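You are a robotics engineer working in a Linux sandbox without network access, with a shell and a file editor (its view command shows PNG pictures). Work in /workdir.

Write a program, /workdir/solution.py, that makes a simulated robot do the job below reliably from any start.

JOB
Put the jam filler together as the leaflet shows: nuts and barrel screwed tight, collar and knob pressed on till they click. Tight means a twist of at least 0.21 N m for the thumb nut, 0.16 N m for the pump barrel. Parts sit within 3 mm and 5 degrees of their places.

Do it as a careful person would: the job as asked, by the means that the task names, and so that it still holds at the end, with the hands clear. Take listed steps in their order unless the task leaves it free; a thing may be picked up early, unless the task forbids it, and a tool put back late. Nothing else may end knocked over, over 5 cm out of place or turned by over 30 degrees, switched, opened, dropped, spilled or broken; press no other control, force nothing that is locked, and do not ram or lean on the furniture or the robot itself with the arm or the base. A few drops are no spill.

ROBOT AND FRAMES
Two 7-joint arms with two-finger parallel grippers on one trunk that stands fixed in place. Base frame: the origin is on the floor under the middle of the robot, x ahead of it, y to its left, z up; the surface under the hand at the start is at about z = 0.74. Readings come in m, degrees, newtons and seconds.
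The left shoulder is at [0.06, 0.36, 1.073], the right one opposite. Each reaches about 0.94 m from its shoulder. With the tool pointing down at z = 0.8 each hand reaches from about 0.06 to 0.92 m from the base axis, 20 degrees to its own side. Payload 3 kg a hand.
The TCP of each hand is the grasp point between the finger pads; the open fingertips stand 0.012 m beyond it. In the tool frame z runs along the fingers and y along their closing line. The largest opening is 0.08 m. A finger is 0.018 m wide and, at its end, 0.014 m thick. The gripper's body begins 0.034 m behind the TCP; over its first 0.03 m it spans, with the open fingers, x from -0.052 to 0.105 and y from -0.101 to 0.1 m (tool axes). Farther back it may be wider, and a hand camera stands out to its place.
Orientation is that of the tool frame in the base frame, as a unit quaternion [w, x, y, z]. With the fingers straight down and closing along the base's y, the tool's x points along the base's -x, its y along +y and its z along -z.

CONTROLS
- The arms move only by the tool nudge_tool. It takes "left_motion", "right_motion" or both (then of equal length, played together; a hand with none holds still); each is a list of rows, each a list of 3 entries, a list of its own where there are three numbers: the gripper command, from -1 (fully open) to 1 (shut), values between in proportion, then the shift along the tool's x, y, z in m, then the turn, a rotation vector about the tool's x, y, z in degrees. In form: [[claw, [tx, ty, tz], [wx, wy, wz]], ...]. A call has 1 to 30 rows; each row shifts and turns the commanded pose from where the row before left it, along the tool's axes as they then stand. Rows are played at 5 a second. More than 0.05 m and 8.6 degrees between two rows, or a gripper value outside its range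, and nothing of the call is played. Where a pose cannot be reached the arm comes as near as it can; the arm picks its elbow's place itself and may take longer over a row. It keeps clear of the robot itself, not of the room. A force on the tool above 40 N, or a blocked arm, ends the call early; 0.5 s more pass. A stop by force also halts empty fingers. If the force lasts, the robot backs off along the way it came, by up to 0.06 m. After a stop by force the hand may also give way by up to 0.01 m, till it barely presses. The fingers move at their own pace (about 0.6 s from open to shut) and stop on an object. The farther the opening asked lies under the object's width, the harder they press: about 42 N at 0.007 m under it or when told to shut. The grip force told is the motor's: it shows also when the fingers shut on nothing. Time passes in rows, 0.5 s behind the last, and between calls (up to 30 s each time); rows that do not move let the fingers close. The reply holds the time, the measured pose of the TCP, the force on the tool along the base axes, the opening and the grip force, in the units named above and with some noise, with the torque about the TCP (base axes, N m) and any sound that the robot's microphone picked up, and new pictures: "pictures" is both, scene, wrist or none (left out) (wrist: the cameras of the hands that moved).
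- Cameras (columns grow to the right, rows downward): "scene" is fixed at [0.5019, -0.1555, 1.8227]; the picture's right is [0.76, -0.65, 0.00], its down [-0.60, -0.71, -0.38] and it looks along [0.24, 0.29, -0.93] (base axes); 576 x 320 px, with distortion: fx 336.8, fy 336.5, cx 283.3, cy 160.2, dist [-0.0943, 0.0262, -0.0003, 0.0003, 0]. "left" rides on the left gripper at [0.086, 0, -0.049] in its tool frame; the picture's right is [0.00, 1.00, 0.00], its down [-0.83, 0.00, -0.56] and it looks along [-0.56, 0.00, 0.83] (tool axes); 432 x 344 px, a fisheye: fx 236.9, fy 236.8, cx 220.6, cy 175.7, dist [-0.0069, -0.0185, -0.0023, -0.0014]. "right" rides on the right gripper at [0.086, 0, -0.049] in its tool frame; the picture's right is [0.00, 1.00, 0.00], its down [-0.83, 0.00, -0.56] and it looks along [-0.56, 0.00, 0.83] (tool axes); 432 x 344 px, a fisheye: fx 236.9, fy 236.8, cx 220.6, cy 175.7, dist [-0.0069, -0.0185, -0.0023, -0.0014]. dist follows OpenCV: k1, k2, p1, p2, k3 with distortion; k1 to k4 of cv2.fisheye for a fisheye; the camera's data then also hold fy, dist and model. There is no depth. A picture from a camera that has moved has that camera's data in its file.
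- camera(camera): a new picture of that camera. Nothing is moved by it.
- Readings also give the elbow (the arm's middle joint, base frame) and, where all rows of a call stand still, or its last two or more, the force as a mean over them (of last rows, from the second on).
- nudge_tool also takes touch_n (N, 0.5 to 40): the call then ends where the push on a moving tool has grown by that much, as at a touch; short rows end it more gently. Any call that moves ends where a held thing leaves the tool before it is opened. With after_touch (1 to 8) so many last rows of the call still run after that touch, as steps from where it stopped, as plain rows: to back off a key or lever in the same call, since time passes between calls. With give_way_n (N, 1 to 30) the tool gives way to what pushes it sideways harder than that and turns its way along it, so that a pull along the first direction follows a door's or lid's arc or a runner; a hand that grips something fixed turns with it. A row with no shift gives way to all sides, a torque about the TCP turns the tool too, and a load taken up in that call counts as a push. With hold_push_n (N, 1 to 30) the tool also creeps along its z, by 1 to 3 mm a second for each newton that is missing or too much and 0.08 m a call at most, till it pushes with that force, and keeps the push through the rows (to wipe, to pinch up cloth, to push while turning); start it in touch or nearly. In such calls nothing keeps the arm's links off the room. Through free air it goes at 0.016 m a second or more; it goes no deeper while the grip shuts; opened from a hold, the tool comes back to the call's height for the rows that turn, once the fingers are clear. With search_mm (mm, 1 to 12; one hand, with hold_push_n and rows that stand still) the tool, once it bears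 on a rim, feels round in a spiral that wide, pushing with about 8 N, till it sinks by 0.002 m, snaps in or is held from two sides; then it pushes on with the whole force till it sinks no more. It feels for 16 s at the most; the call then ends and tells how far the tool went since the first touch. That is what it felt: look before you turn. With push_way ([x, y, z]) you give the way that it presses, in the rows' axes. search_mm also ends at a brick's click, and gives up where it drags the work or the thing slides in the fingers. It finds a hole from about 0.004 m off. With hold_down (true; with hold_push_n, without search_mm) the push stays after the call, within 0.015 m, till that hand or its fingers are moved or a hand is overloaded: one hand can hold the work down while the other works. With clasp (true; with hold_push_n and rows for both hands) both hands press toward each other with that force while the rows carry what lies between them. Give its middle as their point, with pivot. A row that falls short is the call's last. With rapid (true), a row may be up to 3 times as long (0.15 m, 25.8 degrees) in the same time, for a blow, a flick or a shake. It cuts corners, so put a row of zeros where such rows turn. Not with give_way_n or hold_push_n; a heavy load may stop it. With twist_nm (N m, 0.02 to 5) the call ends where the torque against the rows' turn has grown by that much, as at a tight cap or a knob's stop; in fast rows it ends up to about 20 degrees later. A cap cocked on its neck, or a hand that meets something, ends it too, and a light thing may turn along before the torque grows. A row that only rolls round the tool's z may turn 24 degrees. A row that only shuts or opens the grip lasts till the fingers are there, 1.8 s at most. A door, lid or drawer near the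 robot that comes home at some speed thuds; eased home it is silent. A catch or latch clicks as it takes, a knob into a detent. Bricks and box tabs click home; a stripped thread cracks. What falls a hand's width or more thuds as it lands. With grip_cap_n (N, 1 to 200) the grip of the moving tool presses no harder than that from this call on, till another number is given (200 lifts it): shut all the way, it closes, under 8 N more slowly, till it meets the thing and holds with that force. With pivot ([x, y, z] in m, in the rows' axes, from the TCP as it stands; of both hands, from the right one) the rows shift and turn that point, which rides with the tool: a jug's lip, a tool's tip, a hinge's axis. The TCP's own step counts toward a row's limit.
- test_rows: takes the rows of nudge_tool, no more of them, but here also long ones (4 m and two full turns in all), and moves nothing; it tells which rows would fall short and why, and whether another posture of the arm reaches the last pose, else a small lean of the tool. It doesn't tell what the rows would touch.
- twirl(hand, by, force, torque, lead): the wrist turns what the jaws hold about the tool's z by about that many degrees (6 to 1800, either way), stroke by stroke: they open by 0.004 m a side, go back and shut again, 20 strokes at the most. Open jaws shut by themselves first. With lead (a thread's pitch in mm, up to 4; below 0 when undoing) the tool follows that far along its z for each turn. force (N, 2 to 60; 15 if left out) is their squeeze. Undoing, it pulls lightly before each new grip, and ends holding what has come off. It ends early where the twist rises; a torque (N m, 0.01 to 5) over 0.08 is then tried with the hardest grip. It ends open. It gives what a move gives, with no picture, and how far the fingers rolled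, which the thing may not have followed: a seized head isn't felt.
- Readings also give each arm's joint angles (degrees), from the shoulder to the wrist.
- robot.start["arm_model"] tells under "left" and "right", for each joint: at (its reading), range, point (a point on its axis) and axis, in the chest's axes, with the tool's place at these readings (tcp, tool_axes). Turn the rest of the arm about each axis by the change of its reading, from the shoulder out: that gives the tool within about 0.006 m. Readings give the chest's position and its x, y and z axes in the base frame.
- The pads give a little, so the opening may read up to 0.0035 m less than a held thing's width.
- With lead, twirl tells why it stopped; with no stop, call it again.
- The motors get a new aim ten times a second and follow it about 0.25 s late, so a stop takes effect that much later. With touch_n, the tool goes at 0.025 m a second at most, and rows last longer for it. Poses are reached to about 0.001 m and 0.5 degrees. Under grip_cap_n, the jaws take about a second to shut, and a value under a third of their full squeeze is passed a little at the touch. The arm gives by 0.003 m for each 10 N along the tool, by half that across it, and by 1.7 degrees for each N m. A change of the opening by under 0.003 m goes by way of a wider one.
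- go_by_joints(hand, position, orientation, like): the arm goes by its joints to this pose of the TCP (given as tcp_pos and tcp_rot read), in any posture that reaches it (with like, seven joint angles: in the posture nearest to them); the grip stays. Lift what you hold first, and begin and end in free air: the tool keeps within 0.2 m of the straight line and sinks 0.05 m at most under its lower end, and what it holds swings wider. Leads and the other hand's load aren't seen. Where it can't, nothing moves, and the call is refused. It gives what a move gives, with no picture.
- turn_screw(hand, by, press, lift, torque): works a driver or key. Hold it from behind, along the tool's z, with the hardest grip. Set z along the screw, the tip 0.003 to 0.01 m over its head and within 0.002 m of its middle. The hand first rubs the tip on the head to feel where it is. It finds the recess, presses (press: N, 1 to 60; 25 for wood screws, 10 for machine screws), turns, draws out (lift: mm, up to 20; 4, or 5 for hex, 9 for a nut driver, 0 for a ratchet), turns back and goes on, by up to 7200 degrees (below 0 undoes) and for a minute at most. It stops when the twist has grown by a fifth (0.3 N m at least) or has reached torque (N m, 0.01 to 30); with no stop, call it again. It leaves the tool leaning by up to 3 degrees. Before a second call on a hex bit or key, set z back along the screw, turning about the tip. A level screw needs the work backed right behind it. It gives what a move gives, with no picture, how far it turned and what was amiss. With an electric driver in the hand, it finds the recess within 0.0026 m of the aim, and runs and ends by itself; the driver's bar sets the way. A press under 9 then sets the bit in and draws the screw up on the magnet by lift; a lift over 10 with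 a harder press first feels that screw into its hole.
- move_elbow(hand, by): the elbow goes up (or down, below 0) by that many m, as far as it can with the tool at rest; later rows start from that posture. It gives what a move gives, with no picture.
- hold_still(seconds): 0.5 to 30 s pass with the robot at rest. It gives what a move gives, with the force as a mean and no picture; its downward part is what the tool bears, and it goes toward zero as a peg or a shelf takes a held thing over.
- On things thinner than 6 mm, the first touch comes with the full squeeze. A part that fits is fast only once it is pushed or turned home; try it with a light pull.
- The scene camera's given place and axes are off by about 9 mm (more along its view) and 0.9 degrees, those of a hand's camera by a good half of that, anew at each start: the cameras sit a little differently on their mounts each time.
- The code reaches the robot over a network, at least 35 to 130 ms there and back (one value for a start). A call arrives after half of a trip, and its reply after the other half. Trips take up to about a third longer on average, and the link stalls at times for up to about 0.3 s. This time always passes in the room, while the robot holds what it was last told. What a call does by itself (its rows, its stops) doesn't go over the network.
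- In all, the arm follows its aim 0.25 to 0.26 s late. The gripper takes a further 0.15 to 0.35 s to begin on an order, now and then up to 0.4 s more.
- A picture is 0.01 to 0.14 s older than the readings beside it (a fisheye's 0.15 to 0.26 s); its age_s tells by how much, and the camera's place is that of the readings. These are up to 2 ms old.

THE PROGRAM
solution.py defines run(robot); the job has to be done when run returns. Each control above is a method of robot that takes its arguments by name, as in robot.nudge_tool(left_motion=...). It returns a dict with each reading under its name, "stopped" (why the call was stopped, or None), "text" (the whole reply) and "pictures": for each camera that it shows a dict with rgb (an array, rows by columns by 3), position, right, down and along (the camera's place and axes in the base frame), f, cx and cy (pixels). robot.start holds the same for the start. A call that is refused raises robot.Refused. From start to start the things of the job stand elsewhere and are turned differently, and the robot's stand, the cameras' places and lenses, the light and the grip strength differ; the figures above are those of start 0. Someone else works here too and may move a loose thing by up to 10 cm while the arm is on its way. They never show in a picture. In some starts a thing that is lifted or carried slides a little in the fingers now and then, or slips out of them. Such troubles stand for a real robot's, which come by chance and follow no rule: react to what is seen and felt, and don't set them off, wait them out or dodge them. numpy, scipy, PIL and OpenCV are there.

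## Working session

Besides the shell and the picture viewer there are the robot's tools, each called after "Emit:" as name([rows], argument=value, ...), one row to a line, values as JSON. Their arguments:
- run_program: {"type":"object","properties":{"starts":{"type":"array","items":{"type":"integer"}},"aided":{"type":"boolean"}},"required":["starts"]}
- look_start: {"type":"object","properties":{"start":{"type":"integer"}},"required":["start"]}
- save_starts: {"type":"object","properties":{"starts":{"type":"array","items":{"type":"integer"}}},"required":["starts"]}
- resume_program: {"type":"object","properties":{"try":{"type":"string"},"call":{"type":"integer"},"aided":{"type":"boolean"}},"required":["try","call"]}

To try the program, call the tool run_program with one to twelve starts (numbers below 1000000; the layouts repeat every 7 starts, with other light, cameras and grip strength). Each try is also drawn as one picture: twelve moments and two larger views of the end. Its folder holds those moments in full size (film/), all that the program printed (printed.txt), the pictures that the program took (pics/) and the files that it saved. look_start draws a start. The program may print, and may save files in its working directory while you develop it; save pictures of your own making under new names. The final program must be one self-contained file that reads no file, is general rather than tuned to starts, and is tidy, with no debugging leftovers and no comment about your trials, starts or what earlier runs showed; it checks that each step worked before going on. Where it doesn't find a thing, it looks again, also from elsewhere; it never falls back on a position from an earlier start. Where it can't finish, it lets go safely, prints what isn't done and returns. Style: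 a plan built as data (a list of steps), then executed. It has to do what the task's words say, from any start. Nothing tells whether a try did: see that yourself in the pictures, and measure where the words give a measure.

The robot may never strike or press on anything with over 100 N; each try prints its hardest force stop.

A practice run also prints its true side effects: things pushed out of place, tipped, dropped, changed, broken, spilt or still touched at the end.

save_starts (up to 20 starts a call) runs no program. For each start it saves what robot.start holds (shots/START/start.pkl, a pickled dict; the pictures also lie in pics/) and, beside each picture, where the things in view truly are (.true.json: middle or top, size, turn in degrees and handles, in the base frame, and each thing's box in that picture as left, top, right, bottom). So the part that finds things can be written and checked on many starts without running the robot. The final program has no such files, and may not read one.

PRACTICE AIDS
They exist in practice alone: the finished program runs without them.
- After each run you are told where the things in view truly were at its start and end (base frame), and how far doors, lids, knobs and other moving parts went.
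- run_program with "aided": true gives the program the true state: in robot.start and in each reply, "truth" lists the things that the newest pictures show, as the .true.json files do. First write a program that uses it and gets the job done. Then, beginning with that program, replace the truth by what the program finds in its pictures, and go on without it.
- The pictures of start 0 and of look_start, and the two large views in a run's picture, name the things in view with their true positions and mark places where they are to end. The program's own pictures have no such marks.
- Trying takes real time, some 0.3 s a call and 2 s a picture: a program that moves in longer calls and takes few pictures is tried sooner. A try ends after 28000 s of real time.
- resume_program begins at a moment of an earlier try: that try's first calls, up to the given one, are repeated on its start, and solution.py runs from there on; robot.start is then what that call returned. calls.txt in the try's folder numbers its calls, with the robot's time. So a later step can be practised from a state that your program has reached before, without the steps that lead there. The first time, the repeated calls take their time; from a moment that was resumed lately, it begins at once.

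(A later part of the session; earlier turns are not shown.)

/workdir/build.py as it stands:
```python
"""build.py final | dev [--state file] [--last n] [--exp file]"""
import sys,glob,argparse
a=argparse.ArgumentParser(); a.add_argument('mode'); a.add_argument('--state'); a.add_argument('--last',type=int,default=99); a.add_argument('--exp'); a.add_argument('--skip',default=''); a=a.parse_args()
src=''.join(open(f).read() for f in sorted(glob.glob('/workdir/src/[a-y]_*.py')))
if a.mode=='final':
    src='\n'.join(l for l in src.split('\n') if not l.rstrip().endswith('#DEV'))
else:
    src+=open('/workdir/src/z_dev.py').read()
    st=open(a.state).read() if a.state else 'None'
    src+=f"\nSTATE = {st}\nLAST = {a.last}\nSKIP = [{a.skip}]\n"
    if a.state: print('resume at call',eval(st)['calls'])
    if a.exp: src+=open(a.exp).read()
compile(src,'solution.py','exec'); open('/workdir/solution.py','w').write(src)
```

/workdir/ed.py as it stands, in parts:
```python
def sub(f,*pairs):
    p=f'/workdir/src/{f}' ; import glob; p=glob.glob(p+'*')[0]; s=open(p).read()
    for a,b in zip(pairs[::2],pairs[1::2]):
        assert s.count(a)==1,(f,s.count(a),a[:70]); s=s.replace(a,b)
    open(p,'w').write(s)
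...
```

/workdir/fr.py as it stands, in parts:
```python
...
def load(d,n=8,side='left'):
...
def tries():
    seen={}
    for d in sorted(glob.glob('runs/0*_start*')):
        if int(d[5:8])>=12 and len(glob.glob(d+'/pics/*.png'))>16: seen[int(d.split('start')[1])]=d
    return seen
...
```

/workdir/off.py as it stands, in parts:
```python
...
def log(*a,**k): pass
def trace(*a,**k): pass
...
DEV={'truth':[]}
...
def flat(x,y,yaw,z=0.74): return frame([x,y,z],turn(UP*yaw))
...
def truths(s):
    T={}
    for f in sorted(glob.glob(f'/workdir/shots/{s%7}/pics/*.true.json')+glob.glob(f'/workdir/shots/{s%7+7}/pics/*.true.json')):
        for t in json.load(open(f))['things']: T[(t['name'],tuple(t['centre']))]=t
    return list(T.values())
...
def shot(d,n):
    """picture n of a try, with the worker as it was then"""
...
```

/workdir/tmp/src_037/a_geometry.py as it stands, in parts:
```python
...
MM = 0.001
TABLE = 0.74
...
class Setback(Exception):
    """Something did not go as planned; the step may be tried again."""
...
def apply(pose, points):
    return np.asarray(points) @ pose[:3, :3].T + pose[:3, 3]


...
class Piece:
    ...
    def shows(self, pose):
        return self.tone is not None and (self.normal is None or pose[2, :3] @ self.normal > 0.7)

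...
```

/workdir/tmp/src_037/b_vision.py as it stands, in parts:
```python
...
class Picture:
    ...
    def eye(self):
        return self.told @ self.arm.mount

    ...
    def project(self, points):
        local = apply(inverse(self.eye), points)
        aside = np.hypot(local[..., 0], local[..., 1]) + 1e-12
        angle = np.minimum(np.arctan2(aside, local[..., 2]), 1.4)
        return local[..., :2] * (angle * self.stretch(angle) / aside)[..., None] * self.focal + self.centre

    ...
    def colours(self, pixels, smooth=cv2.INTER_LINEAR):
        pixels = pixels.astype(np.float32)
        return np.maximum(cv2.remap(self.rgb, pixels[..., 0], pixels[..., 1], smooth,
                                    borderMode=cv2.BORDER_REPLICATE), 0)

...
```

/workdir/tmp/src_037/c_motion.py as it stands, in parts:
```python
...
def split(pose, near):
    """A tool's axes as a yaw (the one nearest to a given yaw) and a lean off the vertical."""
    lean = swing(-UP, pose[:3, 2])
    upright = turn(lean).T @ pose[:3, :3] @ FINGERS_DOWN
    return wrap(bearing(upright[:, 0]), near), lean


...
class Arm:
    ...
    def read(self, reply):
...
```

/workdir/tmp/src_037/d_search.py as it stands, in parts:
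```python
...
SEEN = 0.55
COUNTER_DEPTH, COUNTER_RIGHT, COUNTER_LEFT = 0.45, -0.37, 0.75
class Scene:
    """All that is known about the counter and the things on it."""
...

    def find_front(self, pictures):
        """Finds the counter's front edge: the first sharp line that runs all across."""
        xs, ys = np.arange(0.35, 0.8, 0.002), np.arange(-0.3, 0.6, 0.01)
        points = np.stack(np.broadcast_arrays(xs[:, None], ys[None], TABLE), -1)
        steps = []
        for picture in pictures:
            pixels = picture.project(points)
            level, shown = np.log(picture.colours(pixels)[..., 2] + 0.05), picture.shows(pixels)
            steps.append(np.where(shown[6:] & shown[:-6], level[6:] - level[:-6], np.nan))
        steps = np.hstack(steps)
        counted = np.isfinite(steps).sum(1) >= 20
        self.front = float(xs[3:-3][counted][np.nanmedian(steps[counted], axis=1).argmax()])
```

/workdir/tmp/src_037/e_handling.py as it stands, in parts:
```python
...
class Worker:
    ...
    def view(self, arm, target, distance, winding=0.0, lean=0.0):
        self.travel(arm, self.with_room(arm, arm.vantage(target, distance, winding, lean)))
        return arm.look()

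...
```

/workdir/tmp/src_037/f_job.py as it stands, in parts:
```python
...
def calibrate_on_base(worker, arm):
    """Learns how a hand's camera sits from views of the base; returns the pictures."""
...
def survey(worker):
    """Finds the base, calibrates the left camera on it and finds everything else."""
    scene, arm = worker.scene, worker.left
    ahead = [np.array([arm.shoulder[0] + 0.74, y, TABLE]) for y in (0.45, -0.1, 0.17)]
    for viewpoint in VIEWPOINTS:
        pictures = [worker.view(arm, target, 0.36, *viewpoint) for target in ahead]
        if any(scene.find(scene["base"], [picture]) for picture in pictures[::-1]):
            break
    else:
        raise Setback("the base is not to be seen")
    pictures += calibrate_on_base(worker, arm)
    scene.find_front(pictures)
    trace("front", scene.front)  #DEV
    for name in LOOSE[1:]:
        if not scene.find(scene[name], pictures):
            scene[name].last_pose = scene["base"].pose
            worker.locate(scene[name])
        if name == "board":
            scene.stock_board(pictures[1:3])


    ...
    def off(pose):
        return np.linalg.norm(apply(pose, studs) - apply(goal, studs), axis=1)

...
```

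```bash
cd /workdir && cat ed.py && sed -n 1,40p src/a_geometry.py && python3 - <<'E'
from ed import *
s=open('src/d_search.py').read()
i=s.index('    def find_front(self, pictures):')
s=s[:i]+'''    def find_front(self, pictures):
        """Looks before the base for the counter's edge, a change of colour all across; tells whether it shows."""
        base = self["base"]
        xs = np.arange(0.35, apply(base.pose, base.shape.corners)[:, 0].min() + 0.02, 2 * MM)
        ys = np.arange(COUNTER_RIGHT, COUNTER_LEFT, 0.01)
        points = np.stack(np.broadcast_arrays(xs[:, None], ys[None], TABLE), -1)
        pixels = [picture.project(points) for picture in pictures]
        levels = np.hstack([np.log(picture.colours(at) + 0.05) for picture, at in zip(pictures, pixels)])
        shown = np.hstack([picture.shows(at) for picture, at in zip(pictures, pixels)])
        tints, both = levels - 0.8 * levels.mean(-1, keepdims=True), shown[6:] & shown[:-6]
        changes = np.minimum(np.linalg.norm(tints[6:] - tints[:-6], axis=-1) / 0.075, 1) ** 2
        shares = np.convolve((changes * both).sum(1) / (both.sum(1) + 20), np.ones(7) / 7, "same")
        trace("edge", xs[3 + shares.argmax()], shares.max())  #DEV
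        if shares.max() >= SEEN:
            self.front = float(xs[3 + shares.argmax()])
        return shares.max() >= SEEN
'''
open('src/d_search.py','w').write(s)
sub('f_','''    pictures += calibrate_on_base(worker, arm)
    scene.find_front(pictures)
''','''    pictures += calibrate_on_base(worker, arm)
    nearer = ([worker.view(arm, target - (back, 0, 0), 0.36) for target in ahead] for back in (0.05, 0.13))
    if not any(scene.find_front(overview) for overview in chain([pictures[:3]], nearer)):
        raise Setback("the counter's edge is not to be seen")
''')
E
cat > fr5.py <<'E'
from fr import *
import off
R=[]
def tr(*a): R[-1]+=list(a[1:])
off.trace=tr
def go(s,P):
    sc=Scene(); t=[t for t in truths(s) if t['name']=='filler base'][0]; sc['base'].pose=flat(*t['centre'][:2],t['yaw'])
    R.append([s]); sc.find_front(P[:3])
seen=set()
for s,d in tries().items(): go(s,load(d,3)); seen.add(s)
for d in sorted(glob.glob('runs/0*_start*'),reverse=True):
    s=int(d.split('start')[1])
    if s in seen or not os.path.exists(d+'/p9.pkl'): continue
    try: P=[shot(d,n) for n in range(3)]; m=shot(d,9).W.left.mount
    except Exception as e: continue
    if P[0].eye[2,3]<1.0 or abs(P[0].eye[1,3]-0.4265)>0.03: continue
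    for p in P: p.arm.mount=m
    go(s,P); seen.add(s)
R=np.array(R); print(len(R),R[:31,1:].min(0),R[:31,1:].max(0),R[31:,1:].min(0),R[31:,1:].max(0)); print(R[np.isin(R[:,0],(101,119,121))])
E
python3 fr5.py
```

```text
def sub(f,*pairs):
    p=f'/workdir/src/{f}' ; import glob; p=glob.glob(p+'*')[0]; s=open(p).read()
    for a,b in zip(pairs[::2],pairs[1::2]):
        assert s.count(a)==1,(f,s.count(a),a[:70]); s=s.replace(a,b)
    open(p,'w').write(s)
def between(f,a,b,new):
    import glob; p=glob.glob(f'/workdir/src/{f}*')[0]; s=open(p).read()
    assert s.count(a)==1,(f,s.count(a),a); i=s.index(a); j=len(s) if b is None else s.index(b,i+1)
    open(p,'w').write(s[:i]+new+s[j:])
"""Puts the jam filler together in the order of its leaflet.

Every thing is modelled as a few convex pieces. The same model serves to find a thing in
the hand cameras' pictures (by its outline) and to keep the hands clear of it. The job
is the list PLAN at the end of this file; run() works through it and checks each step.
Shapes are written in millimetres, everything else is in metres, degrees and newtons.
"""
import copy
import re
from collections import Counter
from contextlib import suppress
from dataclasses import dataclass, replace
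from functools import cached_property, lru_cache
from itertools import chain, product

import cv2
import numpy as np
from scipy.spatial import ConvexHull, cKDTree
from scipy.spatial.transform import Rotation

MM = 0.001
TABLE = 0.74
UP = np.array([0.0, 0.0, 1.0])
FINGERS_DOWN = np.diag([-1.0, 1.0, -1.0])


class Setback(Exception):
    """Something did not go as planned; the step may be tried again."""


# ---------------------------------------------------------------- poses (4 x 4 matrices)

def turn(vector):
    """The rotation matrix of a rotation vector in degrees."""
    return cv2.Rodrigues(np.radians(np.asarray(vector, float)))[0]


def turn_of(matrix):
    return Rotation.from_matrix(matrix[:3, :3]).as_rotvec(degrees=True)

116 [0.538 0.609] [0.556  0.7792] [0.548  0.5992] [0.55   0.7799]
[[101.       0.542    0.677 ]
 [119.       0.538    0.6611]
 [121.       0.548    0.6663]]
```

```bash
cd /workdir && python3 - <<'E'
from ed import *
sub('d_','''        shares = np.convolve((changes * both).sum(1) / (both.sum(1) + 20), np.ones(7) / 7, "same")
        trace("edge", xs[3 + shares.argmax()], shares.max())  #DEV
        if shares.max() >= SEEN:
            self.front = float(xs[3 + shares.argmax()])
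        return shares.max() >= SEEN
''','''        shares = (changes * both).sum(1) / (both.sum(1) + 20)
        row = np.convolve(shares, np.ones(7), "same").argmax()
        trace("edge", xs[row + 3], shares[row])  #DEV
        if shares[row] >= SEEN:
            self.front = float(xs[row + 3])
        return shares[row] >= SEEN
''')
E
python3 fr5.py
cat > mine.py <<'E'
import glob,re,collections,numpy as np
Q=collections.defaultdict(list)
for f in glob.glob('runs/0*/log.txt'):
    run=int(f[5:8])
    if run<22: continue
    tag=f.split('/')[1].replace('_start','/'); L=open(f).read().split('\n')
    for i,l in enumerate(L):
        m=re.match(r'\s*([\d.]+)\s+(confirm|sound|held|found)\s+(.*?)\s+q\s+(-?[\d.]+).*err \[(.*?)\]',l)
        if m:
            e=np.array(m[5].split(),float)
            if np.linalg.norm(e)<4: Q[m[2],m[3].split()[-1]].append((float(m[4]),tag,m[1]))
            elif m[2]=='found': Q['WRONG',m[3].split()[-1]].append((-float(m[4]),tag,m[1]))
        m=re.match(r'\s*([\d.]+)\s+calibrated\s+(\w+)\s+([\d.]+)',l)
        if m: Q['cal',m[2]].append((float(m[3]),tag,m[1]))
        m=re.match(r'\s*([\d.]+)\s+mouth\s+([\d.]+)',l)
        if m: Q['mouth',''].append((float(m[2]),tag,m[1]))
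for k,v in sorted(Q.items()):
    v.sort(); q=np.array([a[0] for a in v]); print(k,len(v),np.percentile(q,[1,5,50]).round(2),v[:3])
E
python3 mine.py | sed "s/'//g"
```

```text
116 [0.538  0.6933] [0.556  0.8305] [0.548  0.7659] [0.55   0.8374]
[[101.       0.542    0.8077]
 [119.       0.538    0.8   ]
 [121.       0.548    0.8167]]
(WRONG, base) 112 [-0.96 -0.95 -0.68] [(-0.96, 027/72, 15.7), (-0.96, 028/74, 15.7), (-0.96, 028/75, 16.0)]
(WRONG, block) 31 [-0.47 -0.46 -0.42] [(-0.47, 024/41, 38.7), (-0.46, 024/41, 38.7), (-0.45, 023/27, 37.7)]
(WRONG, board) 25 [-0.77 -0.75 -0.44] [(-0.77, 024/39, 37.1), (-0.75, 023/33, 658.0), (-0.74, 024/39, 37.1)]
(WRONG, knob) 2 [-0.9  -0.88 -0.66] [(-0.9, 024/39, 37.1), (-0.41, 023/34, 36.4)]
(WRONG, lid) 112 [-0.51 -0.5  -0.45] [(-0.52, 031/103, 34.5), (-0.51, 023/33, 37.0), (-0.51, 030/103, 34.3)]
(WRONG, nut) 259 [-0.57 -0.54 -0.45] [(-0.6, 023/27, 37.7), (-0.6, 023/27, 37.7), (-0.57, 024/47, 37.2)]
(cal, left) 79 [0.93 0.94 0.95] [(0.932, 023/27, 37.7), (0.933, 027/70, 39.0), (0.938, 028/85, 39.6)]
(cal, right) 79 [0.93 0.93 0.94] [(0.925, 024/43, 107.6), (0.927, 030/96, 79.5), (0.929, 025/53, 87.5)]
(confirm, ball) 185 [0.43 0.62 0.86] [(0.39, 023/33, 441.7), (0.41, 023/33, 441.7), (0.43, 023/33, 726.6)]
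(confirm, barrel) 219 [0.45 0.69 0.88] [(0.25, 023/32, 481.4), (0.31, 023/32, 753.2), (0.41, 023/33, 441.7)]
(confirm, base) 2949 [0.38 0.8  0.94] [(0.02, 023/29, 375.3), (0.02, 023/31, 253.3), (0.02, 023/35, 540.6)]
(confirm, block) 371 [0.66 0.74 0.88] [(0.49, 025/57, 313.2), (0.59, 036/105, 259.6), (0.62, 025/57, 413.4)]
(confirm, board) 213 [0.07 0.21 0.85] [(0.06, 023/33, 726.6), (0.07, 023/32, 481.4), (0.07, 023/32, 875.7)]
(confirm, cage) 250 [0.01 0.3  0.93] [(0.01, 023/36, 1145.3), (0.01, 023/36, 1379.0), (0.01, 023/36, 445.7)]
(confirm, collar) 374 [0.35 0.88 0.96] [(0.0, 023/29, 412.6), (0.0, 023/36, 265.8), (0.16, 023/34, 362.6)]
(confirm, hopper) 282 [0.37 0.63 0.92] [(0.33, 023/31, 627.5), (0.34, 023/31, 1055.9), (0.35, 023/31, 1250.0)]
(confirm, knob) 326 [0.   0.01 1.  ] [(0.0, 023/30, 1400.8), (0.0, 023/30, 401.6), (0.0, 023/30, 569.5)]
(confirm, lid) 375 [0.14 0.28 0.98] [(0.11, 023/31, 1328.9), (0.12, 023/31, 325.1), (0.13, 023/31, 509.7)]
(confirm, nozzle) 597 [0.05 0.22 0.89] [(0.03, 023/36, 1064.5), (0.04, 023/36, 1300.8), (0.04, 023/36, 832.2)]
(confirm, nut) 787 [0.01 0.03 0.98] [(0.01, 023/28, 427.9), (0.01, 023/29, 429.8), (0.01, 023/30, 1195.5)]
(confirm, piston) 193 [0.66 0.87 0.97] [(0.4, 023/32, 498.5), (0.63, 025/53, 1754.9), (0.66, 025/53, 1848.1)]
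(found, base) 265 [0.45 0.48 0.94] [(0.43, 023/29, 429.8), (0.43, 023/37, 291.1), (0.44, 023/37, 682.3)]
(found, block) 158 [0.85 0.89 0.94] [(0.79, 024/39, 37.1), (0.82, 031/102, 36.4), (0.87, 025/61, 37.4)]
(found, board) 191 [0.7  0.74 0.84] [(0.44, 024/45, 41.1), (0.68, 030/100, 36.3), (0.7, 025/52, 37.5)]
(found, cage) 81 [0.8  0.85 0.93] [(0.79, 024/39, 37.1), (0.8, 024/39, 37.1), (0.85, 023/34, 36.4)]
(found, collar) 79 [0.89 0.93 0.97] [(0.87, 024/39, 37.1), (0.9, 031/102, 36.4), (0.91, 024/45, 41.1)]
(found, knob) 93 [0.9  0.91 0.99] [(0.9, 024/39, 37.1), (0.9, 031/102, 36.4), (0.9, 031/102, 36.4)]
(found, lid) 86 [0.85 0.96 0.99] [(0.85, 024/39, 37.1), (0.85, 031/102, 36.4), (0.85, 031/102, 36.4)]
(found, nut) 244 [0.85 0.92 0.98] [(0.82, 024/39, 37.1), (0.82, 024/39, 37.1), (0.85, 031/102, 36.4)]
(held, ball) 35 [0.72 0.75 0.87] [(0.71, 025/51, 893.5), (0.73, 031/102, 698.1), (0.76, 028/85, 1226.9)]
(held, barrel) 41 [0.74 0.76 0.91] [(0.74, 023/35, 1378.3), (0.75, 024/39, 823.2), (0.76, 025/50, 743.5)]
(held, block) 88 [0.65 0.67 0.83] [(0.63, 023/35, 540.6), (0.65, 030/102, 180.0), (0.66, 023/37, 252.8)]
(held, cage) 60 [0.73 0.78 0.84] [(0.72, 025/57, 295.4), (0.74, 028/80, 1138.2), (0.77, 030/100, 236.7)]
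(held, collar) 59 [0.64 0.76 0.93] [(0.59, 025/61, 114.6), (0.68, 030/103, 100.9), (0.72, 024/41, 1090.6)]
(held, hopper) 75 [0.68 0.77 0.93] [(0.61, 028/76, 839.7), (0.7, 028/80, 1265.3), (0.74, 036/110, 333.5)]
(held, knob) 35 [0.68 0.76 0.86] [(0.66, 036/106, 793.3), (0.72, 023/26, 1216.7), (0.77, 023/27, 1291.8)]
(held, lid) 36 [0.7  0.77 0.85] [(0.67, 027/63, 237.3), (0.76, 028/80, 1307.0), (0.77, 025/51, 1780.1)]
(held, nozzle) 66 [0.6  0.64 0.82] [(0.58, 024/39, 714.3), (0.61, 024/38, 790.6), (0.64, 024/41, 822.1)]
(held, nut) 164 [0.77 0.85 0.92] [(0.64, 023/31, 197.5), (0.74, 023/26, 646.9), (0.79, 028/83, 242.5)]
(held, piston) 38 [0.77 0.81 0.86] [(0.76, 023/26, 1119.9), (0.79, 036/108, 647.9), (0.81, 025/58, 1330.5)]
(mouth, ) 50 [0.01 0.01 0.68] [(0.004159879, 030/102, 293.0), (0.009473683, 030/100, 292.8), (0.010508469, 030/99, 613.4)]
(sound, barrel) 77 [0.8  0.81 0.86] [(0.78, 024/42, 974.4), (0.8, 025/58, 967.6), (0.81, 024/43, 1421.2)]
(sound, block) 72 [0.91 0.93 0.96] [(0.9, 027/70, 322.7), (0.91, 027/67, 376.5), (0.91, 027/70, 335.1)]
(sound, cage) 42 [0.72 0.75 0.83] [(0.71, 025/59, 1612.9), (0.73, 031/102, 293.9), (0.75, 031/100, 254.1)]
(sound, collar) 34 [0.89 0.9  0.95] [(0.88, 036/108, 709.9), (0.9, 028/77, 1091.9), (0.9, 028/83, 1137.5)]
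(sound, hopper) 46 [0.78 0.79 0.9 ] [(0.78, 024/45, 1394.1), (0.78, 028/80, 1279.7), (0.79, 036/105, 692.2)]
(sound, knob) 57 [0.76 0.84 1.  ] [(0.68, 028/74, 1320.4), (0.82, 025/58, 1830.7), (0.82, 028/78, 1386.9)]
(sound, lid) 47 [0.47 0.62 0.91] [(0.41, 028/83, 1368.8), (0.54, 028/83, 1372.7), (0.62, 028/83, 1385.5)]
(sound, nozzle) 110 [0.62 0.66 0.82] [(0.59, 028/84, 2206.7), (0.62, 023/27, 920.9), (0.63, 028/77, 1306.1)]
(sound, nut) 138 [0.5  0.55 0.87] [(0.36, 023/27, 870.0), (0.5, 028/80, 464.2), (0.5, 030/99, 527.5)]
(sound, piston) 36 [0.88 0.88 0.95] [(0.88, 024/43, 1472.3), (0.88, 024/48, 1202.6), (0.88, 028/85, 1070.6)]
```

```bash
cd /workdir && sed -n 298,358p src/e_handling.py
```

```text
    @staticmethod
    def take_up(arm, thing, hold):
        """Notes that a thing now rides in the fingers, which have centred it between them."""
        error = apply(inverse(thing.pose @ hold), arm.pose[:3, 3])
        thing.last_pose = thing.pose
        thing.carrier, thing.offset = arm, frame(-error * (1, 0, 1)) @ inverse(hold)
        arm.load, thing.views, thing.fitted, thing.merit = thing, [], False, 1.0

    def pick(self, thing, arm, grip, hold):
        self.seize(arm, thing, grip, hold)
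        self.take_up(arm, thing, hold)

    @staticmethod
    def keep_hold(arm):
        if not arm.holding:
            raise Setback(f"the {arm.load.name} has slipped out of the fingers")

    def deliver(self, arm, tool):
        """Carries the load to a pose and measures how it sits, for it may have slid or turned on the way."""
        self.travel(arm, arm.within_reach(shifted(tool, 0.03 * UP), 3 * MM))
        above, early = arm.pose, arm.look()
        self.keep_hold(arm)
        arm.move(arm.within_reach(tool, MM), 0.012)
        late = arm.look()
        self.keep_hold(arm)
        self.gauge(arm, [early.carried(arm.pose @ inverse(above)), late])
        return early, late

    @staticmethod
    def gauge(arm, pictures):
        """Measures the load in the fingers. The ball cannot slide far and stay in them, so it is not searched for."""
        thing, tool = arm.load, arm.pose
        pose, quality = fit(thing.shape, thing.pose, pictures, (1, 0.3, 0.5, 0.3, 0.5, 0.4), tool)
        shifts = np.array(list(product(np.arange(-14, 14.1), [0], np.arange(-8, 22.1)))) * MM @ tool[:3, :3].T
        starts = [scan(thing.shape, spun(thing.pose, pitch, tool[:3, 3], tool[:3, 1]), pictures, shifts)
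                  for pitch in (0, -8, 8, -16, 16, -26, 26) if thing.kind != "ball"]
        for start, _ in starts[:1] + sorted(starts[1:], key=second, reverse=True)[:2]:
            trial = fit(thing.shape, start, pictures, (3, 0.3, 3, 0.3, 3, 0.4), tool)
            pose, quality = trial if trial[1] > quality + 0.1 else (pose, quality)
        log("held", thing, pose, quality, pictures[-1])  #DEV
        if quality < 0.35:
            raise Setback(f"the {thing.name} is not to be seen in the fingers")
        thing.pose = pose

    @staticmethod
    def let_go(arm, play=6 * MM, way=0.04 * UP):
        """Opens the fingers and takes them away."""
        arm.grip(arm.opening + 2 * play)
        if arm.load:
            arm.load.attach(None)
            arm.load = None
        arm.move(arm.within_reach(shifted(arm.pose, way), MM), 0.012)

    def fetch(self, thing, goal, detours=3):
        """Gets a thing into a hand that can take it to a goal; returns the arm and its pose there."""
        if thing.carrier not in self.arms:
            choice = self.make_way(thing, goal, GRIPS[thing.kind])
            if choice is not None:
                self.pick(thing, *choice)
        arm = thing.carrier
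```

```bash
cd /workdir && python3 build.py final && awk 'length>120' solution.py | head; grep -n 'DEV\|trace(\|tell(\| log(' solution.py | head; python3 -c "import solution; print(len(solution.PLAN))"; cp solution.py tmp/solution_038.py; rm -rf tmp/src_038; cp -r src tmp/src_038
```

```text
18
```

Emit:
run_program(starts=[121,128,129,130,131,132,133,134,135,136,137,138])

```text
start 121: the program ran to its end; ended at 1210 s after 541 calls; force stops 0; side effects: none; picture: runs/038_start121/film.png
truly, at the start (base frame, m): filler base middle [0.812, 0.155, 0.784], turned -109.0 degrees; pump block middle [0.844, 0.427, 0.756], turned -86.0 degrees; jam nozzle middle [0.778, -0.04, 0.762], turned -91.0 degrees; jam nozzle middle [0.776, -0.11, 0.762], turned -91.0 degrees; valve cage middle [0.765, 0.549, 0.758], turned -114.0 degrees; valve ball middle [0.767, -0.199, 0.759], turned -91.0 degrees; jam hopper middle [0.862, -0.196, 0.796], turned -91.0 degrees; hopper lid middle [0.662, 0.45, 0.757], turned -80.0 degrees; piston middle [0.881, -0.037, 0.802], turned -91.0 degrees; thumb nut middle [0.658, 0.296, 0.747], turned -105.0 degrees; thumb nut middle [0.761, 0.354, 0.747], turned -88.0 degrees; pump barrel middle [0.879, -0.102, 0.783], turned -91.0 degrees; barrel collar middle [0.604, 0.034, 0.748], turned -82.0 degrees; pump knob middle [0.671, -0.103, 0.755], turned -75.0 degrees; draining board middle [0.824, -0.126, 0.752], turned -91.0 degrees
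truly, at the end (base frame, m): filler base middle [0.675, 0.166, 0.784], turned -66.0 degrees; pump block middle [0.689, 0.173, 0.796], turned -66.0 degrees; jam nozzle middle [0.614, 0.189, 0.794], turned -67.0 degrees; jam nozzle middle [0.651, 0.106, 0.794], turned -66.0 degrees; jam hopper middle [0.684, 0.209, 0.862], turned 11.0 degrees; hopper lid middle [0.684, 0.208, 0.921], turned -109.0 degrees; piston middle [0.712, 0.143, 0.85], turned -74.0 degrees; thumb nut middle [0.731, 0.101, 0.819], turned -97.0 degrees; thumb nut middle [0.665, 0.251, 0.819], turned -114.0 degrees; pump barrel middle [0.712, 0.143, 0.832], turned -77.0 degrees; barrel collar middle [0.712, 0.143, 0.869], turned -28.0 degrees; pump knob middle [0.712, 0.143, 0.91], turned -63.0 degrees
draw the base within reach: the right nut has slipped out of the fingers
the jam filler is put together

start 128: the program ran to its end; ended at 1330 s after 588 calls; force stops 0; side effects: none; picture: runs/038_start128/film.png
truly, at the start (base frame, m): filler base middle [0.812, 0.155, 0.784], turned -109.0 degrees; pump block middle [0.844, 0.427, 0.756], turned -86.0 degrees; jam nozzle middle [0.778, -0.04, 0.762], turned -91.0 degrees; jam nozzle middle [0.776, -0.11, 0.762], turned -91.0 degrees; valve cage middle [0.765, 0.549, 0.758], turned -114.0 degrees; valve ball middle [0.767, -0.199, 0.759], turned -91.0 degrees; jam hopper middle [0.862, -0.196, 0.796], turned -91.0 degrees; hopper lid middle [0.662, 0.45, 0.757], turned -80.0 degrees; piston middle [0.881, -0.037, 0.802], turned -91.0 degrees; thumb nut middle [0.658, 0.296, 0.747], turned -105.0 degrees; thumb nut middle [0.761, 0.354, 0.747], turned -88.0 degrees; pump barrel middle [0.879, -0.102, 0.783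], turned -91.0 degrees; barrel collar middle [0.604, 0.034, 0.748], turned -82.0 degrees; pump knob middle [0.671, -0.103, 0.755], turned -75.0 degrees; draining board middle [0.824, -0.126, 0.752], turned -91.0 degrees
truly, at the end (base frame, m): filler base middle [0.68, 0.166, 0.784], turned -65.0 degrees; pump block middle [0.693, 0.173, 0.796], turned -65.0 degrees; jam nozzle middle [0.618, 0.187, 0.794], turned -65.0 degrees; jam nozzle middle [0.657, 0.106, 0.794], turned -65.0 degrees; jam hopper middle [0.686, 0.208, 0.862], turned -66.0 degrees; hopper lid middle [0.687, 0.209, 0.921], turned -109.0 degrees; piston middle [0.716, 0.144, 0.85], turned -79.0 degrees; thumb nut middle [0.737, 0.102, 0.819], turned -125.0 degrees; thumb nut middle [0.668, 0.25, 0.819], turned -114.0 degrees; pump barrel middle [0.717, 0.144, 0.832], turned -68.0 degrees; barrel collar middle [0.717, 0.144, 0.869], turned -32.0 degrees; pump knob middle [0.716, 0.144, 0.91], turned -58.0 degrees
block onto the studs: the left hand did not arrive (stopped in row 8 (left hand): the held thing left the tool; the commanded pose is now the measured one)
block onto the studs: the left hand did not arrive (stopped in row 4 (left hand): the held thing left the tool; the commanded pose is now the measured one)
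the jam filler is put together

start 129: the program ran to its end; ended at 1233 s after 538 calls; force stops 0; side effects: none; picture: runs/038_start129/film.png
truly, at the start (base frame, m): filler base middle [0.787, 0.187, 0.784], turned -109.0 degrees; pump block middle [0.915, 0.453, 0.756], turned -98.0 degrees; jam nozzle middle [0.758, -0.008, 0.762], turned -91.0 degrees; jam nozzle middle [0.757, -0.078, 0.762], turned -91.0 degrees; valve cage middle [0.799, 0.534, 0.758], turned -86.0 degrees; valve ball middle [0.748, -0.168, 0.759], turned -91.0 degrees; jam hopper middle [0.843, -0.164, 0.796], turned -91.0 degrees; hopper lid middle [0.665, 0.46, 0.757], turned -116.0 degrees; piston middle [0.861, -0.005, 0.802], turned -91.0 degrees; thumb nut middle [0.823, 0.393, 0.747], turned -109.0 degrees; thumb nut middle [0.827, 0.455, 0.747], turned -76.0 degrees; pump barrel middle [0.86, -0.07, 0.783], turned -91.0 degrees; barrel collar middle [0.588, -0.003, 0.748], turned -99.0 degrees; pump knob middle [0.619, -0.108, 0.755], turned -101.0 degrees; draining board middle [0.804, -0.094, 0.752], turned -91.0 degrees
truly, at the end (base frame, m): filler base middle [0.686, 0.188, 0.784], turned -67.0 degrees; pump block middle [0.7, 0.195, 0.796], turned -66.0 degrees; jam nozzle middle [0.625, 0.211, 0.794], turned -66.0 degrees; jam nozzle middle [0.662, 0.128, 0.794], turned -66.0 degrees; jam hopper middle [0.694, 0.231, 0.862], turned 12.0 degrees; hopper lid middle [0.695, 0.232, 0.921], turned -130.0 degrees; piston middle [0.722, 0.165, 0.85], turned -74.0 degrees; thumb nut middle [0.677, 0.273, 0.819], turned -138.0 degrees; thumb nut middle [0.741, 0.122, 0.819], turned -98.0 degrees; pump barrel middle [0.723, 0.165, 0.832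], turned -69.0 degrees; barrel collar middle [0.723, 0.165, 0.869], turned -99.0 degrees; pump knob middle [0.722, 0.165, 0.91], turned -83.0 degrees
the jam filler is put together

start 130: the program ran to its end; ended at 1155 s after 502 calls; force stops 0; side effects: none; picture: runs/038_start130/film.png
truly, at the start (base frame, m): filler base middle [0.77, 0.162, 0.784], turned -68.0 degrees; pump block middle [0.844, 0.432, 0.756], turned -96.0 degrees; jam nozzle middle [0.78, -0.081, 0.762], turned -87.0 degrees; jam nozzle middle [0.783, -0.151, 0.762], turned -87.0 degrees; valve cage middle [0.766, 0.481, 0.758], turned -81.0 degrees; valve ball middle [0.78, -0.241, 0.759], turned -87.0 degrees; jam hopper middle [0.875, -0.232, 0.796], turned -87.0 degrees; hopper lid middle [0.672, 0.455, 0.757], turned -98.0 degrees; piston middle [0.882, -0.071, 0.802], turned -87.0 degrees; thumb nut middle [0.752, 0.335, 0.747], turned -84.0 degrees; thumb nut middle [0.642, 0.338, 0.747], turned -87.0 degrees; pump barrel middle [0.885, -0.136, 0.783], turned -87.0 degrees; barrel collar middle [0.658, -0.038, 0.748], turned -110.0 degrees; pump knob middle [0.648, -0.114, 0.755], turned -119.0 degrees; draining board middle [0.832, -0.164, 0.752], turned -87.0 degrees
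truly, at the end (base frame, m): filler base middle [0.672, 0.174, 0.784], turned -75.0 degrees; pump block middle [0.686, 0.179, 0.796], turned -75.0 degrees; jam nozzle middle [0.615, 0.205, 0.794], turned -74.0 degrees; jam nozzle middle [0.639, 0.119, 0.794], turned -74.0 degrees; jam hopper middle [0.686, 0.216, 0.862], turned -63.0 degrees; hopper lid middle [0.687, 0.216, 0.921], turned -120.0 degrees; piston middle [0.704, 0.146, 0.85], turned -56.0 degrees; thumb nut middle [0.674, 0.26, 0.819], turned -143.0 degrees; thumb nut middle [0.717, 0.101, 0.819], turned -90.0 degrees; pump barrel middle [0.704, 0.146, 0.832], turned -92.0 degrees; barrel collar middle [0.704, 0.146, 0.869], turned -92.0 degrees; pump knob middle [0.704, 0.146, 0.91], turned -51.0 degrees
the jam filler is put together

start 131: the program ran to its end; ended at 1444 s after 644 calls; force stops 0; side effects: none; picture: runs/038_start131/film.png
truly, at the start (base frame, m): filler base middle [0.832, 0.165, 0.784], turned -93.0 degrees; pump block middle [0.916, 0.458, 0.756], turned -89.0 degrees; jam nozzle middle [0.824, -0.04, 0.762], turned -112.0 degrees; jam nozzle middle [0.798, -0.104, 0.762], turned -112.0 degrees; valve cage middle [0.647, 0.508, 0.758], turned -123.0 degrees; valve ball middle [0.757, -0.185, 0.759], turned -112.0 degrees; jam hopper middle [0.847, -0.216, 0.796], turned -112.0 degrees; hopper lid middle [0.663, 0.402, 0.757], turned -98.0 degrees; piston middle [0.921, -0.074, 0.802], turned -112.0 degrees; thumb nut middle [0.691, 0.272, 0.747], turned -70.0 degrees; thumb nut middle [0.804, 0.485, 0.747], turned -97.0 degrees; pump barrel middle [0.897, -0.134, 0.783], turned -112.0 degrees; barrel collar middle [0.648, 0.027, 0.748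], turned -77.0 degrees; pump knob middle [0.625, -0.101, 0.755], turned -114.0 degrees; draining board middle [0.836, -0.136, 0.752], turned -112.0 degrees
truly, at the end (base frame, m): filler base middle [0.676, 0.164, 0.784], turned -64.0 degrees; pump block middle [0.69, 0.172, 0.796], turned -63.0 degrees; jam nozzle middle [0.615, 0.184, 0.794], turned -63.0 degrees; jam nozzle middle [0.655, 0.104, 0.794], turned -64.0 degrees; jam hopper middle [0.682, 0.207, 0.862], turned -105.0 degrees; hopper lid middle [0.683, 0.207, 0.921], turned -118.0 degrees; piston middle [0.714, 0.144, 0.85], turned -95.0 degrees; thumb nut middle [0.734, 0.102, 0.819], turned -101.0 degrees; thumb nut middle [0.662, 0.249, 0.819], turned -136.0 degrees; pump barrel middle [0.714, 0.144, 0.832], turned -67.0 degrees; barrel collar middle [0.714, 0.144, 0.869], turned -64.0 degrees; pump knob middle [0.714, 0.144, 0.91], turned -95.0 degrees
block onto the studs: the block is not where it was
knob pressed onto the rod: a click is missing, so the collar may be loose
collar pressed onto the barrel: a click is missing, so the knob may be loose
lid onto the hopper: the lid does not go in
the jam filler is put together

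start 132: the program ran to its end; ended at 1174 s after 527 calls; force stops 0; side effects: none; picture: runs/038_start132/film.png
truly, at the start (base frame, m): filler base middle [0.761, 0.171, 0.784], turned -66.0 degrees; pump block middle [0.861, 0.43, 0.756], turned -91.0 degrees; jam nozzle middle [0.841, -0.059, 0.762], turned -117.0 degrees; jam nozzle middle [0.809, -0.122, 0.762], turned -117.0 degrees; valve cage middle [0.772, 0.516, 0.758], turned -57.0 degrees; valve ball middle [0.762, -0.199, 0.759], turned -117.0 degrees; jam hopper middle [0.85, -0.237, 0.796], turned -117.0 degrees; hopper lid middle [0.664, 0.432, 0.757], turned -59.0 degrees; piston middle [0.935, -0.101, 0.802], turned -117.0 degrees; thumb nut middle [0.783, 0.364, 0.747], turned -122.0 degrees; thumb nut middle [0.781, 0.441, 0.747], turned -85.0 degrees; pump barrel middle [0.906, -0.159, 0.783], turned -117.0 degrees; barrel collar middle [0.609, 0.0, 0.748], turned -83.0 degrees; pump knob middle [0.622, -0.141, 0.755], turned -71.0 degrees; draining board middle [0.845, -0.157, 0.752], turned -117.0 degrees
truly, at the end (base frame, m): filler base middle [0.672, 0.174, 0.784], turned -73.0 degrees; pump block middle [0.688, 0.179, 0.796], turned -74.0 degrees; jam nozzle middle [0.616, 0.204, 0.794], turned -73.0 degrees; jam nozzle middle [0.641, 0.118, 0.794], turned -73.0 degrees; jam hopper middle [0.685, 0.215, 0.862], turned -42.0 degrees; hopper lid middle [0.686, 0.216, 0.921], turned -78.0 degrees; piston middle [0.706, 0.147, 0.85], turned -102.0 degrees; thumb nut middle [0.72, 0.103, 0.819], turned -158.0 degrees; thumb nut middle [0.673, 0.26, 0.819], turned -126.0 degrees; pump barrel middle [0.706, 0.147, 0.832], turned -98.0 degrees; barrel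 collar middle [0.706, 0.147, 0.869], turned -52.0 degrees; pump knob middle [0.706, 0.147, 0.91], turned -41.0 degrees
the jam filler is put together

start 133: the program ran to its end; ended at 1328 s after 603 calls; force stops 0; side effects: none; picture: runs/038_start133/film.png
truly, at the start (base frame, m): filler base middle [0.794, 0.173, 0.784], turned -75.0 degrees; pump block middle [0.916, 0.46, 0.756], turned -106.0 degrees; jam nozzle middle [0.758, -0.077, 0.762], turned -89.0 degrees; jam nozzle middle [0.759, -0.147, 0.762], turned -89.0 degrees; valve cage middle [0.774, 0.525, 0.758], turned -105.0 degrees; valve ball middle [0.754, -0.237, 0.759], turned -89.0 degrees; jam hopper middle [0.849, -0.23, 0.796], turned -89.0 degrees; hopper lid middle [0.679, 0.439, 0.757], turned -79.0 degrees; piston middle [0.861, -0.07, 0.802], turned -89.0 degrees; thumb nut middle [0.647, 0.26, 0.747], turned -58.0 degrees; thumb nut middle [0.741, 0.343, 0.747], turned -86.0 degrees; pump barrel middle [0.862, -0.135, 0.783], turned -89.0 degrees; barrel collar middle [0.611, 0.09, 0.748], turned -74.0 degrees; pump knob middle [0.658, -0.091, 0.755], turned -86.0 degrees; draining board middle [0.808, -0.161, 0.752], turned -89.0 degrees
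truly, at the end (base frame, m): filler base middle [0.68, 0.169, 0.784], turned -67.0 degrees; pump block middle [0.694, 0.175, 0.796], turned -67.0 degrees; jam nozzle middle [0.619, 0.193, 0.794], turned -67.0 degrees; jam nozzle middle [0.653, 0.11, 0.794], turned -67.0 degrees; jam hopper middle [0.689, 0.212, 0.862], turned 11.0 degrees; hopper lid middle [0.689, 0.212, 0.921], turned -93.0 degrees; piston middle [0.716, 0.145, 0.85], turned -70.0 degrees; thumb nut middle [0.735, 0.103, 0.819], turned -74.0 degrees; thumb nut middle [0.671, 0.254, 0.819], turned -127.0 degrees; pump barrel middle [0.716, 0.146, 0.832], turned -73.0 degrees; barrel collar middle [0.716, 0.146, 0.869], turned -78.0 degrees; pump knob middle [0.716, 0.145, 0.91], turned -73.0 degrees
hopper over the cage: the hopper is not where it was
the jam filler is put together

start 134: the program ran to its end; ended at 1346 s after 567 calls; force stops 0; side effects: none; picture: runs/038_start134/film.png
truly, at the start (base frame, m): filler base middle [0.757, 0.166, 0.784], turned -62.0 degrees; pump block middle [0.87, 0.479, 0.756], turned -108.0 degrees; jam nozzle middle [0.747, -0.043, 0.762], turned -87.0 degrees; jam nozzle middle [0.75, -0.113, 0.762], turned -87.0 degrees; valve cage middle [0.775, 0.49, 0.758], turned -79.0 degrees; valve ball middle [0.747, -0.203, 0.759], turned -87.0 degrees; jam hopper middle [0.842, -0.194, 0.796], turned -87.0 degrees; hopper lid middle [0.672, 0.452, 0.757], turned -77.0 degrees; piston middle [0.85, -0.033, 0.802], turned -87.0 degrees; thumb nut middle [0.7, 0.338, 0.747], turned -94.0 degrees; thumb nut middle [0.877, 0.343, 0.747], turned -88.0 degrees; pump barrel middle [0.853, -0.098, 0.783], turned -87.0 degrees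; barrel collar middle [0.586, 0.006, 0.748], turned -89.0 degrees; pump knob middle [0.64, -0.087, 0.755], turned -95.0 degrees; draining board middle [0.799, -0.126, 0.752], turned -87.0 degrees
truly, at the end (base frame, m): filler base middle [0.673, 0.176, 0.784], turned -73.0 degrees; pump block middle [0.688, 0.18, 0.796], turned -73.0 degrees; jam nozzle middle [0.616, 0.205, 0.794], turned -72.0 degrees; jam nozzle middle [0.642, 0.12, 0.794], turned -73.0 degrees; jam hopper middle [0.687, 0.218, 0.862], turned -15.0 degrees; hopper lid middle [0.687, 0.217, 0.921], turned -111.0 degrees; piston middle [0.707, 0.149, 0.85], turned -73.0 degrees; thumb nut middle [0.721, 0.105, 0.819], turned -164.0 degrees; thumb nut middle [0.673, 0.262, 0.819], turned -121.0 degrees; pump barrel middle [0.707, 0.149, 0.832], turned -82.0 degrees; barrel collar middle [0.707, 0.149, 0.869], turned -53.0 degrees; pump knob middle [0.707, 0.149, 0.91], turned -69.0 degrees
lid onto the hopper: the lid is not where it was
the jam filler is put together

start 135: the program ran to its end; ended at 1265 s after 539 calls; force stops 0; side effects: none; picture: runs/038_start135/film.png
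truly, at the start (base frame, m): filler base middle [0.812, 0.155, 0.784], turned -109.0 degrees; pump block middle [0.844, 0.427, 0.756], turned -86.0 degrees; jam nozzle middle [0.778, -0.04, 0.762], turned -91.0 degrees; jam nozzle middle [0.776, -0.11, 0.762], turned -91.0 degrees; valve cage middle [0.765, 0.549, 0.758], turned -114.0 degrees; valve ball middle [0.767, -0.199, 0.759], turned -91.0 degrees; jam hopper middle [0.862, -0.196, 0.796], turned -91.0 degrees; hopper lid middle [0.662, 0.45, 0.757], turned -80.0 degrees; piston middle [0.881, -0.037, 0.802], turned -91.0 degrees; thumb nut middle [0.658, 0.296, 0.747], turned -105.0 degrees; thumb nut middle [0.761, 0.354, 0.747], turned -88.0 degrees; pump barrel middle [0.879, -0.102, 0.783], turned -91.0 degrees; barrel collar middle [0.604, 0.034, 0.748], turned -82.0 degrees; pump knob middle [0.671, -0.103, 0.755], turned -75.0 degrees; draining board middle [0.824, -0.126, 0.752], turned -91.0 degrees
truly, at the end (base frame, m): filler base middle [0.676, 0.17, 0.784], turned -66.0 degrees; pump block middle [0.691, 0.177, 0.796], turned -66.0 degrees; jam nozzle middle [0.616, 0.194, 0.794], turned -67.0 degrees; jam nozzle middle [0.653, 0.111, 0.794], turned -66.0 degrees; jam hopper middle [0.684, 0.213, 0.862], turned 6.0 degrees; hopper lid middle [0.684, 0.213, 0.921], turned -89.0 degrees; piston middle [0.713, 0.148, 0.85], turned -80.0 degrees; thumb nut middle [0.732, 0.105, 0.819], turned -133.0 degrees; thumb nut middle [0.665, 0.255, 0.819], turned -135.0 degrees; pump barrel middle [0.714, 0.148, 0.832], turned -73.0 degrees; barrel collar middle [0.714, 0.148, 0.869], turned -28.0 degrees; pump knob middle [0.713, 0.148, 0.91], turned -61.0 degrees
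lid onto the hopper: the left hand did not arrive (stopped in row 14 (left hand): the held thing left the tool; the commanded pose is now the measured one)
the jam filler is put together

start 136: the program ran to its end; ended at 1323 s after 544 calls; force stops 0; side effects: none; picture: runs/038_start136/film.png
truly, at the start (base frame, m): filler base middle [0.787, 0.187, 0.784], turned -109.0 degrees; pump block middle [0.915, 0.453, 0.756], turned -98.0 degrees; jam nozzle middle [0.758, -0.008, 0.762], turned -91.0 degrees; jam nozzle middle [0.757, -0.078, 0.762], turned -91.0 degrees; valve cage middle [0.799, 0.534, 0.758], turned -86.0 degrees; valve ball middle [0.748, -0.168, 0.759], turned -91.0 degrees; jam hopper middle [0.843, -0.164, 0.796], turned -91.0 degrees; hopper lid middle [0.665, 0.46, 0.757], turned -116.0 degrees; piston middle [0.861, -0.005, 0.802], turned -91.0 degrees; thumb nut middle [0.823, 0.393, 0.747], turned -109.0 degrees; thumb nut middle [0.827, 0.455, 0.747], turned -76.0 degrees; pump barrel middle [0.86, -0.07, 0.783], turned -91.0 degrees; barrel collar middle [0.588, -0.003, 0.748], turned -99.0 degrees; pump knob middle [0.619, -0.108, 0.755], turned -101.0 degrees; draining board middle [0.804, -0.094, 0.752], turned -91.0 degrees
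truly, at the end (base frame, m): filler base middle [0.684, 0.187, 0.784], turned -68.0 degrees; pump block middle [0.698, 0.193, 0.796], turned -68.0 degrees; jam nozzle middle [0.623, 0.211, 0.794], turned -68.0 degrees; jam nozzle middle [0.657, 0.128, 0.794], turned -68.0 degrees; jam hopper middle [0.693, 0.23, 0.862], turned 16.0 degrees; hopper lid middle [0.694, 0.23, 0.921], turned -132.0 degrees; piston middle [0.719, 0.163, 0.85], turned -84.0 degrees; thumb nut middle [0.677, 0.272, 0.819], turned -142.0 degrees; thumb nut middle [0.738, 0.12, 0.819], turned -98.0 degrees; pump barrel middle [0.719, 0.163, 0.832], turned -70.0 degrees; barrel collar middle [0.719, 0.163, 0.869], turned -86.0 degrees; pump knob middle [0.719, 0.163, 0.91], turned -87.0 degrees
left thumb nut screwed tight: the left nut is not where it was
the jam filler is put together

start 137: the program ran to its end; ended at 1284 s after 582 calls; force stops 0; side effects: none; picture: runs/038_start137/film.png
truly, at the start (base frame, m): filler base middle [0.77, 0.162, 0.784], turned -68.0 degrees; pump block middle [0.844, 0.432, 0.756], turned -96.0 degrees; jam nozzle middle [0.78, -0.081, 0.762], turned -87.0 degrees; jam nozzle middle [0.783, -0.151, 0.762], turned -87.0 degrees; valve cage middle [0.766, 0.481, 0.758], turned -81.0 degrees; valve ball middle [0.78, -0.241, 0.759], turned -87.0 degrees; jam hopper middle [0.875, -0.232, 0.796], turned -87.0 degrees; hopper lid middle [0.672, 0.455, 0.757], turned -98.0 degrees; piston middle [0.882, -0.071, 0.802], turned -87.0 degrees; thumb nut middle [0.752, 0.335, 0.747], turned -84.0 degrees; thumb nut middle [0.642, 0.338, 0.747], turned -87.0 degrees; pump barrel middle [0.885, -0.136, 0.783], turned -87.0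 degrees; barrel collar middle [0.658, -0.038, 0.748], turned -110.0 degrees; pump knob middle [0.648, -0.114, 0.755], turned -119.0 degrees
truly, at the end (base frame, m): filler base middle [0.673, 0.175, 0.784], turned -75.0 degrees; pump block middle [0.689, 0.18, 0.796], turned -75.0 degrees; jam nozzle middle [0.618, 0.207, 0.794], turned -75.0 degrees; jam nozzle middle [0.64, 0.12, 0.794], turned -75.0 degrees; jam hopper middle [0.688, 0.216, 0.862], turned -138.0 degrees; hopper lid middle [0.688, 0.217, 0.921], turned -117.0 degrees; piston middle [0.706, 0.148, 0.85], turned -60.0 degrees; thumb nut middle [0.676, 0.261, 0.819], turned -132.0 degrees; thumb nut middle [0.718, 0.102, 0.819], turned -95.0 degrees; pump barrel middle [0.707, 0.148, 0.832], turned -66.0 degrees; barrel collar middle [0.707, 0.148, 0.869], turned -93.0 degrees; pump knob middle [0.706, 0.148, 0.91], turned -86.0 degrees
block onto the studs: the block is not where it was
pump barrel screwed tight: the right hand did not arrive (stopped in row 7 (right hand): the held thing left the tool; the commanded pose is now the measured one)
the jam filler is put together

start 138: the program ran to its end; ended at 1231 s after 555 calls; force stops 0; side effects: none; picture: runs/038_start138/film.png
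truly, at the start (base frame, m): filler base middle [0.832, 0.165, 0.784], turned -93.0 degrees; pump block middle [0.916, 0.458, 0.756], turned -89.0 degrees; jam nozzle middle [0.824, -0.04, 0.762], turned -112.0 degrees; jam nozzle middle [0.798, -0.104, 0.762], turned -112.0 degrees; valve cage middle [0.647, 0.508, 0.758], turned -123.0 degrees; valve ball middle [0.757, -0.185, 0.759], turned -112.0 degrees; jam hopper middle [0.847, -0.216, 0.796], turned -112.0 degrees; hopper lid middle [0.663, 0.402, 0.757], turned -98.0 degrees; piston middle [0.921, -0.074, 0.802], turned -112.0 degrees; thumb nut middle [0.691, 0.272, 0.747], turned -70.0 degrees; thumb nut middle [0.804, 0.485, 0.747], turned -97.0 degrees; pump barrel middle [0.897, -0.134, 0.783], turned -112.0 degrees; barrel collar middle [0.648, 0.027, 0.748], turned -77.0 degrees; pump knob middle [0.625, -0.101, 0.755], turned -114.0 degrees
truly, at the end (base frame, m): filler base middle [0.68, 0.169, 0.784], turned -67.0 degrees; pump block middle [0.695, 0.176, 0.796], turned -67.0 degrees; jam nozzle middle [0.621, 0.193, 0.794], turned -67.0 degrees; jam nozzle middle [0.656, 0.111, 0.794], turned -68.0 degrees; jam hopper middle [0.69, 0.213, 0.862], turned -110.0 degrees; hopper lid middle [0.691, 0.212, 0.921], turned -111.0 degrees; piston middle [0.717, 0.146, 0.85], turned -94.0 degrees; thumb nut middle [0.735, 0.103, 0.819], turned -116.0 degrees; thumb nut middle [0.671, 0.255, 0.819], turned -148.0 degrees; pump barrel middle [0.718, 0.146, 0.832], turned -101.0 degrees; barrel collar middle [0.718, 0.146, 0.869], turned -67.0 degrees; pump knob middle [0.717, 0.146, 0.91], turned -99.0 degrees
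the jam filler is put together
```

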